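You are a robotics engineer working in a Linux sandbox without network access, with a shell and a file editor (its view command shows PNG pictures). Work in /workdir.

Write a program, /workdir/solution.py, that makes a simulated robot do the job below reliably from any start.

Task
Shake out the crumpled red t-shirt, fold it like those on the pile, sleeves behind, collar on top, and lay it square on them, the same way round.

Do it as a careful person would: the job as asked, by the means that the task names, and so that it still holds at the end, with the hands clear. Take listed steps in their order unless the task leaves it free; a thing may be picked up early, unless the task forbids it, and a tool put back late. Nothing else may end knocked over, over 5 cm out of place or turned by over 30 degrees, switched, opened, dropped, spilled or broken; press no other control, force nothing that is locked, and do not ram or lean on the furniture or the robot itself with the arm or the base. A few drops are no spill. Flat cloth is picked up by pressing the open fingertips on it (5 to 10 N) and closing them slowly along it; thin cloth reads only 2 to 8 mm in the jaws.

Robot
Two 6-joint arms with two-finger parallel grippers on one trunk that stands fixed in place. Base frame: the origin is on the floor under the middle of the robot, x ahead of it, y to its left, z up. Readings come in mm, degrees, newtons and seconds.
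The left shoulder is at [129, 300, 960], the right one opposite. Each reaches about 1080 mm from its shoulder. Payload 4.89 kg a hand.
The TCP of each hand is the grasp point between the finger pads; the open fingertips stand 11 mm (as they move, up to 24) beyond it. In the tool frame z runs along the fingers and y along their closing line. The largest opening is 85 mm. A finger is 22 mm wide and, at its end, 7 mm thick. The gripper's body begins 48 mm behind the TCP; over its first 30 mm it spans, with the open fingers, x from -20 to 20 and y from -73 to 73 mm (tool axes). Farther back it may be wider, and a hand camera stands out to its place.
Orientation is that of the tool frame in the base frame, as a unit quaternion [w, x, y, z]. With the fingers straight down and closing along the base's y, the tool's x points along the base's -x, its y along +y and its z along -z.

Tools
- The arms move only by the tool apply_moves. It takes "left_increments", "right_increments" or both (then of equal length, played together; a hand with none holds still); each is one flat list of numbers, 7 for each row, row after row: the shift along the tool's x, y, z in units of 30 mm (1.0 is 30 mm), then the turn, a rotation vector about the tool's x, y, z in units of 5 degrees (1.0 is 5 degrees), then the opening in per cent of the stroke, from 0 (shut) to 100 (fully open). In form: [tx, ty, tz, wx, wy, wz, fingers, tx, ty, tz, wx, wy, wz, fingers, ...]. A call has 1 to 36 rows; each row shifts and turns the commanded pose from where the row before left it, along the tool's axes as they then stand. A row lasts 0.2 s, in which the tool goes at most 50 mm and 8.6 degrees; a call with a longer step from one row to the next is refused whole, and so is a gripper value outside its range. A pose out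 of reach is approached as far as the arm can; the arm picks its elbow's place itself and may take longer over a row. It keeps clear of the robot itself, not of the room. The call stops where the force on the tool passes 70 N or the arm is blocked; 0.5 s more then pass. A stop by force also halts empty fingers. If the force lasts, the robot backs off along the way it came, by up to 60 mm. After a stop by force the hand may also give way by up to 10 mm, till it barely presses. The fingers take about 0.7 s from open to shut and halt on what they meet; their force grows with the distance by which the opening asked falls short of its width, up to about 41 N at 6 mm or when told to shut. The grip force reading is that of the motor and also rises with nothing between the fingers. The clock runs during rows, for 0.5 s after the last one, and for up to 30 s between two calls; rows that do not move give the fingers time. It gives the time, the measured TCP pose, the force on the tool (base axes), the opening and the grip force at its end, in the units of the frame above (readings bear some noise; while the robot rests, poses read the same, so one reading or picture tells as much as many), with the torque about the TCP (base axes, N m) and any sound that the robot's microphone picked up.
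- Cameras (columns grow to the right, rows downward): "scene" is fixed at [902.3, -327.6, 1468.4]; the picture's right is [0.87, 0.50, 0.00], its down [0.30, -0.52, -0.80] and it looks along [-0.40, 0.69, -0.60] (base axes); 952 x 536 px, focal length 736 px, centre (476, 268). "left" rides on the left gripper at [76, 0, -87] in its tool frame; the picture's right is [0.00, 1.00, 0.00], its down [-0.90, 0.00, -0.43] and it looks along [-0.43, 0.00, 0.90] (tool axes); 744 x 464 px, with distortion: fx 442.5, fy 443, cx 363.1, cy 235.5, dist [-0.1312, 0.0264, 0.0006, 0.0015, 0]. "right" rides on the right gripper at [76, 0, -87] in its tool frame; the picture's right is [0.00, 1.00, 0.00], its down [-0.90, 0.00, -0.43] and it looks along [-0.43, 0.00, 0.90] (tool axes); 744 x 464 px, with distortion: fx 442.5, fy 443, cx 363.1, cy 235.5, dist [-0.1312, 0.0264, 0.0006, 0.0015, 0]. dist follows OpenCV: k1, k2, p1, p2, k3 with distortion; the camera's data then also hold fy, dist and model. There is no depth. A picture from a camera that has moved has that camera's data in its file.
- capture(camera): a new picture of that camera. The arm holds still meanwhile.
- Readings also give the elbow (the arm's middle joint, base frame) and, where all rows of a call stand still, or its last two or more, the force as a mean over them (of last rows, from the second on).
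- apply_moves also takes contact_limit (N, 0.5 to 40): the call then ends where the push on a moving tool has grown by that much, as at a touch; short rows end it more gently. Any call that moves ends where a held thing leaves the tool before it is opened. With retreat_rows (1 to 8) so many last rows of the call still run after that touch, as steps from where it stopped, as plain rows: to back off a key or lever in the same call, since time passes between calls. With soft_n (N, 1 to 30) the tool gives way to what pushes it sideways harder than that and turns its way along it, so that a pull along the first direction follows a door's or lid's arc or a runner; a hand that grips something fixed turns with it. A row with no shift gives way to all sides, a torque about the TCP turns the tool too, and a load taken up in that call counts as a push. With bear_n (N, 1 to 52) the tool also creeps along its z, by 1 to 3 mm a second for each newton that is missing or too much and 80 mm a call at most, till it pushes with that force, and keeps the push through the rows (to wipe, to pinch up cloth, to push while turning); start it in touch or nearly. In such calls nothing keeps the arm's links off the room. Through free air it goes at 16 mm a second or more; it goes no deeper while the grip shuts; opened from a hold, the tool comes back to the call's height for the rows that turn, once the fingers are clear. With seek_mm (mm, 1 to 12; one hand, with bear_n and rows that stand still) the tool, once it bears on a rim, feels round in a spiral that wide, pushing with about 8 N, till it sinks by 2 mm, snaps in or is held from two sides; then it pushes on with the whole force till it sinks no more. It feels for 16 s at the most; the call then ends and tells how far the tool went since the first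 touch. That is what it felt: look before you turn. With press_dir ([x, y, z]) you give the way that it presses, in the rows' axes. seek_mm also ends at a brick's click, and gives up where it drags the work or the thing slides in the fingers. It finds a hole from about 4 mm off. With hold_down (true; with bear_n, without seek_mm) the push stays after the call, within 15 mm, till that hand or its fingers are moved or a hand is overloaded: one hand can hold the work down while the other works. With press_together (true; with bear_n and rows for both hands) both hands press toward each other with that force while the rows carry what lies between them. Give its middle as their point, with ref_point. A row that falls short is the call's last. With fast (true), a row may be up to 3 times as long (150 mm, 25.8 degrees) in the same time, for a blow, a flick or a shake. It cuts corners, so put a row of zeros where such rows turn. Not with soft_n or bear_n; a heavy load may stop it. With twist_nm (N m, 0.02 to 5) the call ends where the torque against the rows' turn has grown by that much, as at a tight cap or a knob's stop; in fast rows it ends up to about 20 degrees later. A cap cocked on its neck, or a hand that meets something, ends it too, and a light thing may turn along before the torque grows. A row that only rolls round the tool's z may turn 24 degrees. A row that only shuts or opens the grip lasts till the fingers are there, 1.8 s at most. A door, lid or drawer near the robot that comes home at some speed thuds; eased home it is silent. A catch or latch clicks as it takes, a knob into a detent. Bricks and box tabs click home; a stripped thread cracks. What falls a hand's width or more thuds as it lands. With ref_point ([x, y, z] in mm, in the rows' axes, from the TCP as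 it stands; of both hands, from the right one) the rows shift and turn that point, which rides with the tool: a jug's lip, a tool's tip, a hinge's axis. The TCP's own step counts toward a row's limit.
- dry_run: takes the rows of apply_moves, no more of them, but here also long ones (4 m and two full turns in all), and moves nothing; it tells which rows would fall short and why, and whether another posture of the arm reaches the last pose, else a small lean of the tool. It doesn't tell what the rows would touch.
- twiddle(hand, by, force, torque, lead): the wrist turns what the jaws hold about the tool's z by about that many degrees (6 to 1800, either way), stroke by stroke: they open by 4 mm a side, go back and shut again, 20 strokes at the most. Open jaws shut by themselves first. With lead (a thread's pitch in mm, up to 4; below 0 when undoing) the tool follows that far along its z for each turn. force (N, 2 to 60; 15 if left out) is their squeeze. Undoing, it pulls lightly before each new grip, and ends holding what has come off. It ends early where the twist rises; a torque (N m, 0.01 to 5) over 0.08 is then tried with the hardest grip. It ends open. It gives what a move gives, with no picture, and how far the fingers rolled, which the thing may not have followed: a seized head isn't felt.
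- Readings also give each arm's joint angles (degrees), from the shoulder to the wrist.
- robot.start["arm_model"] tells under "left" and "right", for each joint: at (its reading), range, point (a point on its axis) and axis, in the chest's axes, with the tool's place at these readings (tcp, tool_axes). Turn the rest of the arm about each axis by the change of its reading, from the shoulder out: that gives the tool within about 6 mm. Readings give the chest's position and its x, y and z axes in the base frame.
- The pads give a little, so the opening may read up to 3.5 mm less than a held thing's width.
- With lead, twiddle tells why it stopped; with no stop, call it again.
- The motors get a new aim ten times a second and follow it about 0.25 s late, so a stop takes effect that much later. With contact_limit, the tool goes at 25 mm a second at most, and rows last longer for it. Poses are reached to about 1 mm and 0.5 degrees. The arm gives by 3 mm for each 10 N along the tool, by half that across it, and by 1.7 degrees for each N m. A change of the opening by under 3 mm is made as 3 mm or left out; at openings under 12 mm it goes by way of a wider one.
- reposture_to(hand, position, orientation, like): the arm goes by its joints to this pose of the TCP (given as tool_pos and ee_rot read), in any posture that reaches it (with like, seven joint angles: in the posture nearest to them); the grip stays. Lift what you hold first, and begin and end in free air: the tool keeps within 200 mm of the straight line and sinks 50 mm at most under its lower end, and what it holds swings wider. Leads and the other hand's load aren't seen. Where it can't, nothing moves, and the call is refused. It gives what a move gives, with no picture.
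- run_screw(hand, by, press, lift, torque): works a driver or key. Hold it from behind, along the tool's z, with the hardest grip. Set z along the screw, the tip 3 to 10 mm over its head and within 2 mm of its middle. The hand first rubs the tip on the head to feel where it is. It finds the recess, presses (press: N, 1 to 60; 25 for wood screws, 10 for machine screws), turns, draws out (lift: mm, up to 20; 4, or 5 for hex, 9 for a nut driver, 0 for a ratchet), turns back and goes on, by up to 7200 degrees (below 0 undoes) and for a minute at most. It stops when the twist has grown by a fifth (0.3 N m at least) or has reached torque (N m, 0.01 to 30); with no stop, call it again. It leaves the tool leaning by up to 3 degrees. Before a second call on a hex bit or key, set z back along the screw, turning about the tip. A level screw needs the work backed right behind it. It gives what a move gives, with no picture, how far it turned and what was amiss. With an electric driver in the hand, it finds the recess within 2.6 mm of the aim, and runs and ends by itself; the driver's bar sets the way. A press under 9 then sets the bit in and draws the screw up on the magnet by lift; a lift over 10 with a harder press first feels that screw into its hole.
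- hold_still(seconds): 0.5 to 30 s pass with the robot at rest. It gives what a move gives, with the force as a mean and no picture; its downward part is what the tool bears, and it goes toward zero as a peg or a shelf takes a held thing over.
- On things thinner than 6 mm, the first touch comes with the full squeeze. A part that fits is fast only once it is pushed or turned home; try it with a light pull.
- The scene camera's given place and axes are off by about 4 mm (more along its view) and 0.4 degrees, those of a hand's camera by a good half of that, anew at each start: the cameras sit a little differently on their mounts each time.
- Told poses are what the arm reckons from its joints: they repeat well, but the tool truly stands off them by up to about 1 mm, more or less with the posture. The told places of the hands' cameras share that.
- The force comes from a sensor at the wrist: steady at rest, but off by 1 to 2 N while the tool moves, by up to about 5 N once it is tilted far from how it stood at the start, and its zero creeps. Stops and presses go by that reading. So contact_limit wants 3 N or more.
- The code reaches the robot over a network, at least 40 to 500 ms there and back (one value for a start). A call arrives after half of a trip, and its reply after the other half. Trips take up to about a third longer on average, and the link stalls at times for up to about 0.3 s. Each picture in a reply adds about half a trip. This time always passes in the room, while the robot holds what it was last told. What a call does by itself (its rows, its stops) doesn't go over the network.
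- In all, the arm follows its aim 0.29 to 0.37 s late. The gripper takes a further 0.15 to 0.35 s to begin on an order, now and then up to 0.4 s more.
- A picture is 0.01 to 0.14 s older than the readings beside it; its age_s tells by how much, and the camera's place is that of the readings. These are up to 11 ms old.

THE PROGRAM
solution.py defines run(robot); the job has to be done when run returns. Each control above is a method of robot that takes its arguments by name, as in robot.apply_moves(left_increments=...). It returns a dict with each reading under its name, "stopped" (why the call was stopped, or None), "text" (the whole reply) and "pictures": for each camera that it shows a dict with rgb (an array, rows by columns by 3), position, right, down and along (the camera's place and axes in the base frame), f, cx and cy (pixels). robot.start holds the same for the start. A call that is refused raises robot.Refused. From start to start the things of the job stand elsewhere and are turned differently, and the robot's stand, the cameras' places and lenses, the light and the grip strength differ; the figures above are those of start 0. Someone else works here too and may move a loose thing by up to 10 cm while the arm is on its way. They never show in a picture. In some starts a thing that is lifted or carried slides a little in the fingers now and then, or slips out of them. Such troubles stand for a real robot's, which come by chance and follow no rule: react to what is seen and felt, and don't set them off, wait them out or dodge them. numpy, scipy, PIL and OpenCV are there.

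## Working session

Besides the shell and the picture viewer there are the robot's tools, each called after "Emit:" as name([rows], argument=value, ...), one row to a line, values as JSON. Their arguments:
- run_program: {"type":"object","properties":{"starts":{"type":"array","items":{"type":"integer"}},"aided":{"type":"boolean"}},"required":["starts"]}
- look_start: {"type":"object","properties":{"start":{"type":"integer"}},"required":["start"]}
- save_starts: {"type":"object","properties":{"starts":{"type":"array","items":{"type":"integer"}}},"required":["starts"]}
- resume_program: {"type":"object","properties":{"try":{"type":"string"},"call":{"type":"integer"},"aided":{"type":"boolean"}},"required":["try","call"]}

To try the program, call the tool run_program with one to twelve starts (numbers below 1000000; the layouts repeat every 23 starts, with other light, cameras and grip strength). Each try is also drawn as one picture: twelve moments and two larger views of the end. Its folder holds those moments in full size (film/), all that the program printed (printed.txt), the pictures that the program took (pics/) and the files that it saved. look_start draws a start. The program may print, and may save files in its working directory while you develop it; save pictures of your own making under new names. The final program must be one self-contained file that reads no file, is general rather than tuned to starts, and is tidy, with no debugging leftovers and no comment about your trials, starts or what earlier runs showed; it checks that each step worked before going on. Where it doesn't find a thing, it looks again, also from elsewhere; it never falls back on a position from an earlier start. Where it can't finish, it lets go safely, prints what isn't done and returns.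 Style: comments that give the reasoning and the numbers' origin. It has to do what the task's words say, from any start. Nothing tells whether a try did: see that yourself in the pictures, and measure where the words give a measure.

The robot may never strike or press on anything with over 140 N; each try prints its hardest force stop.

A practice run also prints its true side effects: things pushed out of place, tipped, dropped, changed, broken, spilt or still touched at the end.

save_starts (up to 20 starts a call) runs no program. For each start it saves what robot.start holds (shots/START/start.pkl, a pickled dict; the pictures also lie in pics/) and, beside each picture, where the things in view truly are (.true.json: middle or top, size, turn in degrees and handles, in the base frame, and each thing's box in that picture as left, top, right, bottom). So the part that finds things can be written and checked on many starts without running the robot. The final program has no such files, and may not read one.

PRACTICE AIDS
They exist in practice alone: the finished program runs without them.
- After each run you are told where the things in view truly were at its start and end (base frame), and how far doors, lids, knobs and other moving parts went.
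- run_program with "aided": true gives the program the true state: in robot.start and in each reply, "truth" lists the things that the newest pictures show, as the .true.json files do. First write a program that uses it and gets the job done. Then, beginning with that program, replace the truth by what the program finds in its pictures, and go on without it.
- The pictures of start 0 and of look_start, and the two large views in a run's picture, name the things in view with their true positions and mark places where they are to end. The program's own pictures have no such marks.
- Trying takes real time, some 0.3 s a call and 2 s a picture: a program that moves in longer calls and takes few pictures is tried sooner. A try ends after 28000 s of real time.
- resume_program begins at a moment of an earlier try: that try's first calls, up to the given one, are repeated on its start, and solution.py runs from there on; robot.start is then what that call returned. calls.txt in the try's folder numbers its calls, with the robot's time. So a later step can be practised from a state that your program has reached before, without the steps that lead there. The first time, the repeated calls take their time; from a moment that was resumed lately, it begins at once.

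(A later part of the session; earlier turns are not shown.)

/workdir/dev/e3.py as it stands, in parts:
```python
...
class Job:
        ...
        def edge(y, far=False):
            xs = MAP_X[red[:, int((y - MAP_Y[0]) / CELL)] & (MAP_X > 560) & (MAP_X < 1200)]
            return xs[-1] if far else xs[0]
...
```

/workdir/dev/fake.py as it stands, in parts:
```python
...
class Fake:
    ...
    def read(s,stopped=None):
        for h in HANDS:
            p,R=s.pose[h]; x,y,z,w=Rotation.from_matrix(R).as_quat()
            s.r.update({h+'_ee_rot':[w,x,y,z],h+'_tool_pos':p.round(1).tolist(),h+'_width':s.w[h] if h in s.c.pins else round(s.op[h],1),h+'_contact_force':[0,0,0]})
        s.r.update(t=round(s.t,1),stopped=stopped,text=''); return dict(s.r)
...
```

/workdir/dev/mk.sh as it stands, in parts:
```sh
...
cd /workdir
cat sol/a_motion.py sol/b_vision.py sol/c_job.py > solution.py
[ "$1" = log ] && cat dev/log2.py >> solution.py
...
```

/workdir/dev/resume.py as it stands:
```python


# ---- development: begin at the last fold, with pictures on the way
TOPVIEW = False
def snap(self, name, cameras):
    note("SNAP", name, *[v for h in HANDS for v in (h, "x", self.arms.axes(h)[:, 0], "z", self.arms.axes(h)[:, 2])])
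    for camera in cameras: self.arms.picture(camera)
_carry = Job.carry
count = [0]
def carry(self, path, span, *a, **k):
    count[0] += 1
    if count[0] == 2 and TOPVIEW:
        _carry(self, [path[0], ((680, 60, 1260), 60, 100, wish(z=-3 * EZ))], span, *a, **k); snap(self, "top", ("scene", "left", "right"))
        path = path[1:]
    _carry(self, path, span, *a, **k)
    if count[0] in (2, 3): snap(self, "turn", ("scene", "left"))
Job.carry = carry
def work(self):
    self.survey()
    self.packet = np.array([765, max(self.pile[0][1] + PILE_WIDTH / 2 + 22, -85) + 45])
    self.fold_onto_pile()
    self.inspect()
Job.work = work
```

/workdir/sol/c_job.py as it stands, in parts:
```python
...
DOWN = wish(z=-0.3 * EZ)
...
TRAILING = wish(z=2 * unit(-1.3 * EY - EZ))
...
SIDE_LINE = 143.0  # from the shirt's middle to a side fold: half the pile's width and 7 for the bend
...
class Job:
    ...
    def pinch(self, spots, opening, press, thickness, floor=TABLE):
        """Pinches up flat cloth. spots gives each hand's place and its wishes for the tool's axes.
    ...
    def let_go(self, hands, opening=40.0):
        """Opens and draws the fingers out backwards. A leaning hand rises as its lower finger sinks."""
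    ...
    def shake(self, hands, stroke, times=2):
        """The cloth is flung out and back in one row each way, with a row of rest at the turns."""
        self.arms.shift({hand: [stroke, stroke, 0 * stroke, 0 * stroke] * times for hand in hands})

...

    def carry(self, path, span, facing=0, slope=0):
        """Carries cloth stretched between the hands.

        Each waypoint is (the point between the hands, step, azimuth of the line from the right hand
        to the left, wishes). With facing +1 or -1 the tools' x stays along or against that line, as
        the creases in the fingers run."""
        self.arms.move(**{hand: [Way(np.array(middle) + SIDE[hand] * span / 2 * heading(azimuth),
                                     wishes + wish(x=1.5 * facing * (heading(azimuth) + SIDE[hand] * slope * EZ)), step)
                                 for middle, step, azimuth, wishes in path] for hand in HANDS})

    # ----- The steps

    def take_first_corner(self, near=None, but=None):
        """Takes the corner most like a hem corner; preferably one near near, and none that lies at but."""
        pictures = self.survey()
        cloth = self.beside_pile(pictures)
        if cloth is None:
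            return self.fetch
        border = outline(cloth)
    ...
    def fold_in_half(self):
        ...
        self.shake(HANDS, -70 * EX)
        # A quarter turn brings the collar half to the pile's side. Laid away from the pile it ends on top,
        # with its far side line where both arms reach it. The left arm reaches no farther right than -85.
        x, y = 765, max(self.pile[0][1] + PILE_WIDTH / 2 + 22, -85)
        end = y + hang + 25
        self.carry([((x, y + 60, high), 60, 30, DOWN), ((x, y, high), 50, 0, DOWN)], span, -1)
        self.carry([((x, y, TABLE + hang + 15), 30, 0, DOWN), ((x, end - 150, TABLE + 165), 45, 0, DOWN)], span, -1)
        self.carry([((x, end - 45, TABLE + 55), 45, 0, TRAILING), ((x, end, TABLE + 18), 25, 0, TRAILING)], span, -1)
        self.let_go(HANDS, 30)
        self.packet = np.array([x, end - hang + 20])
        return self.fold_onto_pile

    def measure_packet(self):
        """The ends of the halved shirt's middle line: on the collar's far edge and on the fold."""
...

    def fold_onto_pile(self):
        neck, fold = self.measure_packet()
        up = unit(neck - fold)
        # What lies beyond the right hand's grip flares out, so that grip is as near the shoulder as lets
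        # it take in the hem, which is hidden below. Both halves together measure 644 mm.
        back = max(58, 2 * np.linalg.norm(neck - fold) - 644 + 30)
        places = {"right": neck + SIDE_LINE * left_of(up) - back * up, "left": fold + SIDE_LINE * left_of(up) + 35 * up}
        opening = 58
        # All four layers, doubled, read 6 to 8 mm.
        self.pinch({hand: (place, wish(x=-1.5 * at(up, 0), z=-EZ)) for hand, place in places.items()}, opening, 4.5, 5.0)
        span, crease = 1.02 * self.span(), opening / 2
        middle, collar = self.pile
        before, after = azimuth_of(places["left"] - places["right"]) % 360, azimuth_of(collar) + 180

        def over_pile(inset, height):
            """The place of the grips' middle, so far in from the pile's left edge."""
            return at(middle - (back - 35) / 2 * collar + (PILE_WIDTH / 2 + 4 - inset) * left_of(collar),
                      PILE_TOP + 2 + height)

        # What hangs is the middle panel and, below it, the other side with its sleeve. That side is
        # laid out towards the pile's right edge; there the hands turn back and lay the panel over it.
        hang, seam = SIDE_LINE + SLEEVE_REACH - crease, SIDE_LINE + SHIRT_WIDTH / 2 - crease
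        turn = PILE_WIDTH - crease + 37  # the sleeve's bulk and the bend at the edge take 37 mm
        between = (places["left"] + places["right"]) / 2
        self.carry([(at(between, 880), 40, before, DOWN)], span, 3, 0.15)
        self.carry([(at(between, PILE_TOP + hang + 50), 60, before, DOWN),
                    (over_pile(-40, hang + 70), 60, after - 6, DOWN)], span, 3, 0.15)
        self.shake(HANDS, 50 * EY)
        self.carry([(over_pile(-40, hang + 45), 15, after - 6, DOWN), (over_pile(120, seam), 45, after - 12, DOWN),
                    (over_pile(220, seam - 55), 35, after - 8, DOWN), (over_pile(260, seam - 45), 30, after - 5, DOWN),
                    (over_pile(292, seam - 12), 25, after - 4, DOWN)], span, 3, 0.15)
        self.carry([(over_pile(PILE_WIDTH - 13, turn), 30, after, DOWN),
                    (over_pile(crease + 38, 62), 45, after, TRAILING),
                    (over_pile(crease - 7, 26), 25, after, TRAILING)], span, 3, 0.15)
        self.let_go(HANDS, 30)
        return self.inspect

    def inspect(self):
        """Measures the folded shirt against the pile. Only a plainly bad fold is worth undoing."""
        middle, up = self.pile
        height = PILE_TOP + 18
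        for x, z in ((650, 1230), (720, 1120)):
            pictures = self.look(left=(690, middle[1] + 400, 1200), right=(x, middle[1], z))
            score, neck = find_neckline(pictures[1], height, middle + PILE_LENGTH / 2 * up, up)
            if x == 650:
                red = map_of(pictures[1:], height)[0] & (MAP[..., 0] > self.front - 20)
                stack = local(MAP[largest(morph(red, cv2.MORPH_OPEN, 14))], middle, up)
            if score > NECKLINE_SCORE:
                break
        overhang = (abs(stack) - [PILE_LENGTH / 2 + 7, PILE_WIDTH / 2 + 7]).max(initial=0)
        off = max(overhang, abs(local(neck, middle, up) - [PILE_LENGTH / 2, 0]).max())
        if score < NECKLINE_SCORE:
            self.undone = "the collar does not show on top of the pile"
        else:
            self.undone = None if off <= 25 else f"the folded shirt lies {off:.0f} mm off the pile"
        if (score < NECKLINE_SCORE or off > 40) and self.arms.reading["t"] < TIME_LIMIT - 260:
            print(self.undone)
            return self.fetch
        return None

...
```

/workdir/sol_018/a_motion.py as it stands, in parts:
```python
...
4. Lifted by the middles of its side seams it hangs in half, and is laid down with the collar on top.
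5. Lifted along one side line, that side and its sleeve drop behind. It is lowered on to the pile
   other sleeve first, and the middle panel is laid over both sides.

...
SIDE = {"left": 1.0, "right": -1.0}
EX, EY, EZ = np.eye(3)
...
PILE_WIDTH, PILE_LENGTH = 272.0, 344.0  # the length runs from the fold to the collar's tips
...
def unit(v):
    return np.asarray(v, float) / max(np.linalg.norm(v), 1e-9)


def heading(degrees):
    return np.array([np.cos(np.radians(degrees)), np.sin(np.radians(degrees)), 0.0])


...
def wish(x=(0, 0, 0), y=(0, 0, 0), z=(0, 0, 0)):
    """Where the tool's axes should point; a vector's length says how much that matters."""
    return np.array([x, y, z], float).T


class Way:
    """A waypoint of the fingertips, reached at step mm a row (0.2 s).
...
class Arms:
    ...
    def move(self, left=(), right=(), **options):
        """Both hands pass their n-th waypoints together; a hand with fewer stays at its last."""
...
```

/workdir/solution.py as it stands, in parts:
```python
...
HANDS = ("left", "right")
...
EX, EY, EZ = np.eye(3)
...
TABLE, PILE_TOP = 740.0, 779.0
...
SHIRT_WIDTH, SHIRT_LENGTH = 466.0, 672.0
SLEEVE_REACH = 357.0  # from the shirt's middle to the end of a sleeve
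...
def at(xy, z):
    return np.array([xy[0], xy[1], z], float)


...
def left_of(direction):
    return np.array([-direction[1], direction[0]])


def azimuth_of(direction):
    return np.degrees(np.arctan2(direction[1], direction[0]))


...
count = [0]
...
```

View /workdir/out/m.png

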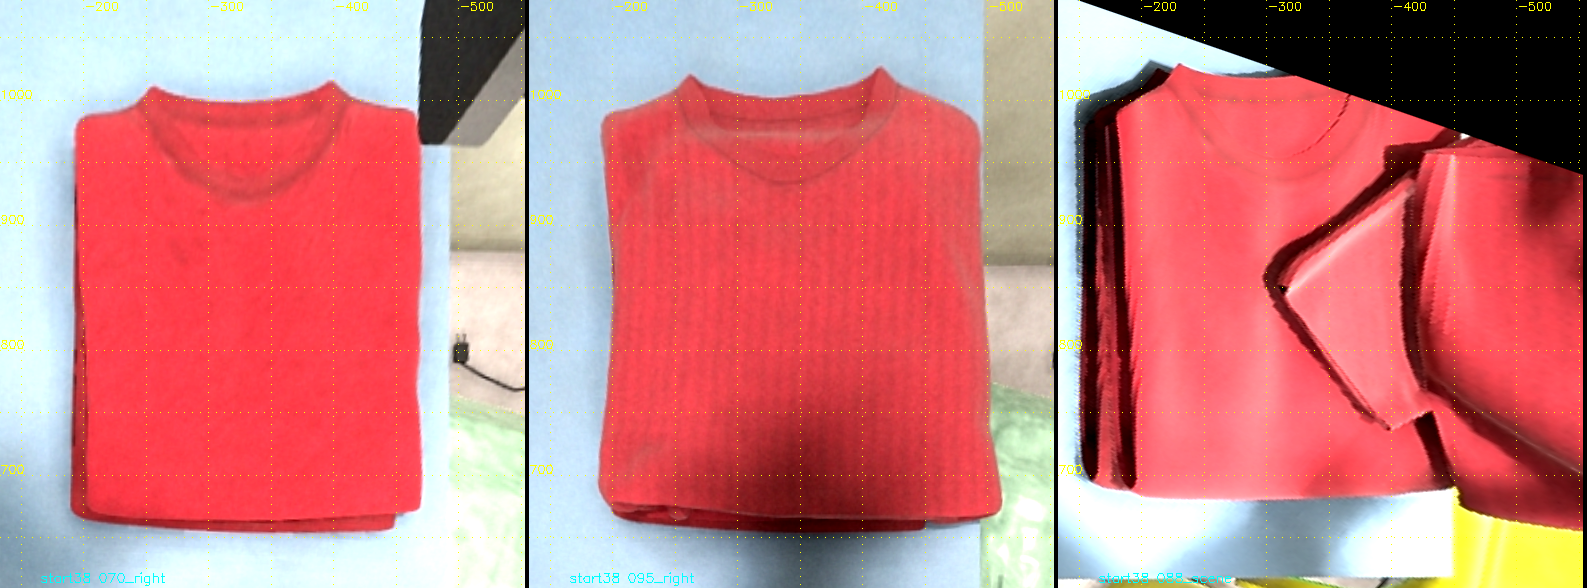

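```bash
cd /workdir; python3 - <<'E'
p='sol/c_job.py'; s=open(p).read()
a=s.index('        # What hangs is the middle panel'); b=s.index('        self.let_go(HANDS, 30)\n        return self.inspect')
s=s[:a]+'''        # What hangs is the middle panel and, below it, the other side with its sleeve.
        hang, seam = SIDE_LINE + SLEEVE_REACH - crease, SIDE_LINE + SHIRT_WIDTH / 2 - crease
        between = (places["left"] + places["right"]) / 2
        carry([(at(between, 880), 40, before, DOWN)])
        carry([(at(between, PILE_TOP + hang + 50), 60, before, DOWN), (over_pile(-30, hang + 70), 60, after - 8, DOWN)])
        self.shake(HANDS, 50 * EY)
        # The fold's lower corner hangs curled to the right and would leave a pleat. So the left hand lags,
        # and the side is dragged over the pile till it trails flat, with its seam 45 mm behind the hands.
        carry([(over_pile(-30, hang + 45), 15, after - 8, DOWN), (over_pile(60, seam), 45, after - 12, DOWN),
               (over_pile(175, seam - 55), 35, after - 9, DOWN), (over_pile(228, seam - 12), 25, after - 8, DOWN)])
        # Laid back over that side, the panel draws the second fold in to the pile's right edge.
        carry([(over_pile(205, seam - 70), 30, after - 4, DOWN), (over_pile(crease + 38, 62), 45, after, TRAILING),
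               (over_pile(crease - 7, 26), 25, after, TRAILING)])
'''+s[b:]
s=s.replace('''                      PILE_TOP + 2 + height)

''','''                      PILE_TOP + 2 + height)

        def carry(path):
            self.carry(path, span, 3, 0.15)

''')
open(p,'w').write(s)
E
python3 dev/t_last.py | grep -v "^[45] "; dev/mk.sh log; cat dev/resume.py >> solution.py
```

```text
pile 841 -333
17   l f0 [yaw   7 up   7 lean 30] [yaw -11 up -21 lean 30] [yaw  12 up  -0 lean 50]  r f0 [yaw   9 up  11 lean 50] [yaw   6 up  11 lean 50] [yaw -17 up  14 lean 70]
15   l f0 [yaw  12 up  -0 lean 40] [yaw   8 up  -0 lean 50] [yaw  16 up  -0 lean 60]  r f0 [yaw  -8 up  13 lean 43] [yaw  -1 up  14 lean 20] [yaw -10 up  14 lean 20]
12   l f0 [yaw   5 up  13 lean 60] [yaw   6 up  13 lean 60] [yaw   8 up  13 lean 60]  r f0 [yaw  -5 up  14 lean 30] [yaw  -2 up  14 lean 30] [yaw   2 up  14 lean 30]
pile 841 -233
17   l f0 [yaw   8 up   7 lean 30] [yaw  -6 up -14 lean 30] [yaw   5 up -10 lean 40]  r f0 [yaw   9 up  11 lean 50] [yaw  -8 up  13 lean 60] [yaw -23 up  13 lean 60]
15   l f0 [yaw   2 up   0 lean 40] [yaw  -3 up   0 lean 40] [yaw   5 up   0 lean 50]  r f0 [yaw  -7 up  11 lean 47] [yaw   4 up  14 lean 30] [yaw  -5 up  14 lean 30]
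12   l f0 [yaw  -2 up  10 lean 40] [yaw  -3 up  11 lean 50] [yaw  -0 up  11 lean 50]  r f0 [yaw  -2 up  10 lean 10] [yaw   2 up  12 lean 20] [yaw   6 up  14 lean 20]
pile 841 -133
16   l f0 [yaw  -0 up   7 lean 30] [yaw  -9 up   4 lean 30] [yaw  -5 up -17 lean 20]  r f0 [yaw   5 up  -0 lean 60] [yaw   1 up  14 lean 70] [yaw -23 up  15 lean 80]
15   l f0 [yaw   6 up   7 lean 30] [yaw   0 up   7 lean 30] [yaw   5 up  10 lean 40]  r f0 [yaw  -3 up  12 lean 57] [yaw  -5 up  10 lean 40] [yaw   1 up  14 lean 30]
12   l f0 [yaw   3 up  10 lean 40] [yaw   2 up  11 lean 50] [yaw   6 up  11 lean 50]  r f0 [yaw   5 up  19 lean 20] [yaw   8 up  17 lean 20] [yaw  11 up  17 lean 20]
pile 891 -283
18   l f0 [yaw   8 up   9 lean 35] [yaw -10 up -19 lean 40] [yaw   7 up -11 lean 50]  r f0 [yaw  11 up   6 lean 50] [yaw   5 up  13 lean 60] [yaw -29 up  14 lean 70]
15   l f0 [yaw  16 up  -0 lean 40] [yaw  12 up  -0 lean 50] [yaw  20 up  -0 lean 60]  r f0 [yaw -12 up  12 lean 57] [yaw  -2 up  19 lean 40] [yaw -11 up  19 lean 40]
12   l f0 [yaw   2 up  -0 lean 50] [yaw   2 up  -0 lean 50] [yaw   5 up  -0 lean 50]  r f0 [yaw  -5 up  20 lean 20] [yaw  -2 up  17 lean 20] [yaw   2 up  17 lean 20]
```

Emit:
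resume_program(try="018_start38", call=49)

```text
start 38: the program ran to its end; ended at 161 s after 23 calls; force stops 0; side effects: none; picture: runs/023_start38/film.png
truly, at the start (base frame, mm): red t-shirt middle [790.0, 128.0, 774.0], its own corners (two of the hem, then the upper outer ends) [[907.0, 37.0, 742.0], [906.0, 207.0, 742.0], [803.0, 110.0, 777.0], [740.0, 19.0, 790.0]], the middle of its top edge [797.0, 183.0, 802.0], 15% lying open; folded red t-shirt middle [851.0, -333.0, 769.0], turned -89.0 degrees
truly, at the end (base frame, mm): red t-shirt middle [827.0, -322.0, 793.0], its own corners (two of the hem, then the upper outer ends) [[960.0, -289.0, 781.0], [962.0, -358.0, 781.0], [889.0, -258.0, 780.0], [873.0, -351.0, 795.0]], the middle of its top edge [1014.0, -335.0, 781.0], 28% lying open
The shirt lies folded on the pile.
```

```bash
cd /workdir; d=runs/023_start38/pics; R=($(ls $d/*_right.png)); S=($(ls $d/*_scene.png)); L=($(ls $d/*_left.png)); python3 dev/o.py out/m.png 0.8 3 ${R[-1]}:610:1080:-553:-133:792 ${L[-1]}:610:1080:-553:-133:792 ${S[1]}:610:1080:-553:-133:782
```

```text
(no output)
```

View /workdir/out/m.png

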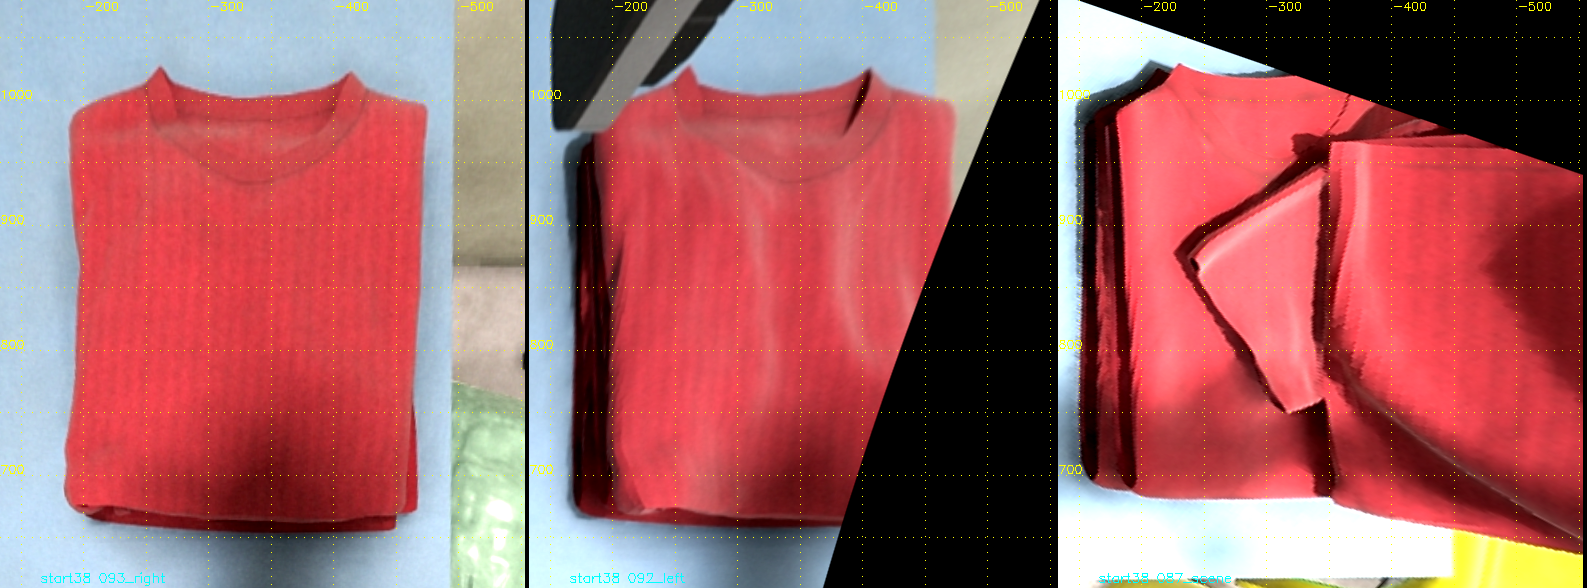

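```bash
cd /workdir; python3 - <<'E'
p='sol/c_job.py'; s=open(p).read()
def rep(a,b,n=1):
    global s
    assert s.count(a)==n,(a,s.count(a)); s=s.replace(a,b)
a=s.index('    def carry(self, path'); b=s.index('    # ----- The steps')
s=s[:a]+'''    def carry(self, path, span, facing=0, slope=0):
        """Carries cloth stretched between the hands.

        Each waypoint is (the point between the hands, step, azimuth of the line from the right hand
        to the left, wishes). With facing above or below 0 the tools' x stays along or against that
        line, as the creases in the fingers run, and their outer ends rise by slope."""
        def way(side, middle, step, azimuth, wishes):
            line = heading(azimuth)
            return Way(middle + side * span / 2 * line, wishes + wish(x=1.5 * facing * (line + side * slope * EZ)), step)

        self.arms.move(**{hand: [way(SIDE[hand], *waypoint) for waypoint in path] for hand in HANDS})

'''+s[b:]
a=s.index('    def fold_onto_pile(self):'); b=s.index('    def inspect(self):')
s=s[:a]+'''    def fold_onto_pile(self):
        neck, fold = self.measure_packet()
        up = unit(neck - fold)
        # What lies beyond the right hand's grip flares out, so that grip is as near the shoulder as lets
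        # it take in 30 mm of the hem, which is hidden below. Both halves together measure 644 mm.
        back = max(58, 2 * np.linalg.norm(neck - fold) - 644 + 30)
        aside = SIDE_LINE * left_of(up)
        places = {"right": neck + aside - back * up, "left": fold + aside + 35 * up}
        opening = 58
        # All four layers, doubled, read 6 to 8 mm.
        self.pinch({hand: (place, wish(x=-1.5 * at(up, 0), z=-EZ)) for hand, place in places.items()},
                   opening, 4.5, 5.0)
        span, crease = 1.02 * self.span(), opening / 2
        middle, collar = self.pile
        before, after = azimuth_of(places["left"] - places["right"]) % 360, azimuth_of(collar) + 180

        def over_pile(inset, height):
            """The place of the grips' middle, so far in from the pile's left edge."""
            place = middle - (back - 35) / 2 * collar + (PILE_WIDTH / 2 + 4 - inset) * left_of(collar)
            return at(place, PILE_TOP + 2 + height)

        def carry(*path):
            self.carry(path, span, facing=3, slope=0.15)  # the corners beyond the grips must not droop

        # What hangs is the middle panel and, below it, the other side with its sleeve.
        hang, seam = SIDE_LINE + SLEEVE_REACH - crease, SIDE_LINE + SHIRT_WIDTH / 2 - crease
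        between = (places["left"] + places["right"]) / 2
        carry((at(between, 880), 40, before, DOWN))
        carry((at(between, PILE_TOP + hang + 50), 60, before, DOWN), (over_pile(-30, hang + 70), 60, after - 8, DOWN))
        self.shake(HANDS, 50 * EY)
        # The halves spring apart as they hang, which curls their lower corner to the right. Set straight
        # down, it would leave a pleat. So the left hand lags, and the side is dragged till it trails flat.
        # Its seam then lies 55 mm behind the hands, and 90 mm short of the pile's right edge.
        carry((over_pile(-30, hang + 45), 15, after - 8, DOWN), (over_pile(60, seam), 45, after - 12, DOWN),
              (over_pile(178, seam - 55), 35, after - 8, DOWN), (over_pile(235, seam - 12), 25, after - 4, DOWN))
        # Laid back over that side, the panel draws the second fold in to the pile's right edge.
        carry((over_pile(210, seam - 70), 30, after - 2, DOWN), (over_pile(crease + 38, 62), 45, after, TRAILING),
              (over_pile(crease - 4, 26), 25, after, TRAILING))
        self.let_go(HANDS, 30)
        return self.inspect

'''+s[b:]
open(p,'w').write(s)
p='sol/a_motion.py'; s=open(p).read()
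rep('''5. Lifted along one side line, that side and its sleeve drop behind. It is lowered on to the pile
   other sleeve first, and the middle panel is laid over both sides.''','''5. Lifted along one side line, that side and its sleeve drop behind. The other side is drawn flat
   over the pile, sleeve first, and the middle panel is laid back over both sides.''')
open(p,'w').write(s)
E
awk 'length>120{print FILENAME": "FNR": "length}' sol/*.py; python3 dev/t_last.py | grep -v " f0 .* f0 "; dev/mk.sh log; dev/ff.sh "20 7" 2>&1 | tail; dev/mk.sh; python3 -m pyflakes solution.py 2>&1 | head; wc -l solution.py
```

```text
sol/c_job.py: 145: 121
pile 841 -333
== 20
The shirt lies folded on the pile.
start 20: t=124 real=42 x [-166.  170.] y [-147.  155.] neck [162.  12.  12.]
== 7
  WARN call 59 right reach [ 959.   62. 1322.] j=[10. 68.  0. 76. 45. 65.] slack=-5 gap=115
The shirt lies folded on the pile.
start 7: t=121 real=41 x [-167.  170.] y [-155.  157.] neck [166.  33.  12.]
python3.13: No module named pyflakes
1014 solution.py
Traceback (most recent call last):
  File "/workdir/dev/t_last.py", line 35, in <module>
    j.fold_onto_pile()
    ~~~~~~~~~~~~~~~~^^
  File "<string>", line 911, in fold_onto_pile
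  File "<string>", line 906, in carry
TypeError: carry() got an unexpected keyword argument 'facing'
```

```bash
cd /workdir && sed -n 135,152p sol/c_job.py && awk 'length>120 {print FILENAME": "FNR}' sol/*.py; wc -l sol/*.py; cat dev/mk.sh; cat dev/fin.sh
```

```text
        return np.linalg.norm(self.arms.tip("left") - self.arms.tip("right"))

    def carry(self, path, span, facing=0, slope=0):
        """Carries cloth stretched between the hands.

        Each waypoint is (the point between the hands, step, azimuth of the line from the right hand
        to the left, wishes). With facing above or below 0 the tools' x stays along or against that
        line, as the creases in the fingers run, and their outer ends rise by slope."""
        def way(side, middle, step, azimuth, wishes):
            line = heading(azimuth)
            return Way(middle + side * span / 2 * line, wishes + wish(x=1.5 * facing * (line + side * slope * EZ)), step)

        self.arms.move(**{hand: [way(SIDE[hand], *waypoint) for waypoint in path] for hand in HANDS})

    # ----- The steps

    def take_first_corner(self, near=None, but=None):
        """Takes the corner most like a hem corner; preferably one near near, and none that lies at but."""
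sol/c_job.py: 145
  306 sol/a_motion.py
  235 sol/b_vision.py
  473 sol/c_job.py
 1014 total
#!/bin/bash
# mk.sh [log]
cd /workdir
cat sol/a_motion.py sol/b_vision.py sol/c_job.py > solution.py
[ "$1" = log ] && cat dev/log2.py >> solution.py
python3 -m py_compile solution.py && rm -rf __pycache__
#!/bin/bash
# fin.sh batch start:pileY[:dx] ...  -> out/a.png (finals) out/b.png (packets) out/c.png (flats)
B=$1; shift; F=""; P=""; L=""
for a in "$@"; do IFS=: read s y dx <<< "$a"; dx=${dx:-0}; d=runs/${B}_start$s/pics
  F="$F $(ls $d/*_right.png | tail -1):$((610+dx)):$((1080+dx)):$((y-200)):$((y+200)):797"
  py=$((y+158)); [ $py -lt -85 ] && py=-85
  P="$P $(ls $d/*_left.png | tail -2 | head -1):500:1100:$((py-75)):$((py+475)):748"
  ly=$((y+400)); [ $ly -lt 130 ] && ly=130
  L="$L $(ls $d/*_left.png | tail -3 | head -1):520:1200:$((ly-370)):$((ly+390)):743"
done
python3 dev/o.py out/a.png 0.8 3 $F; python3 dev/o.py out/b.png 1.1 3 $P; python3 dev/o.py out/c.png 1.5 3 $L
```

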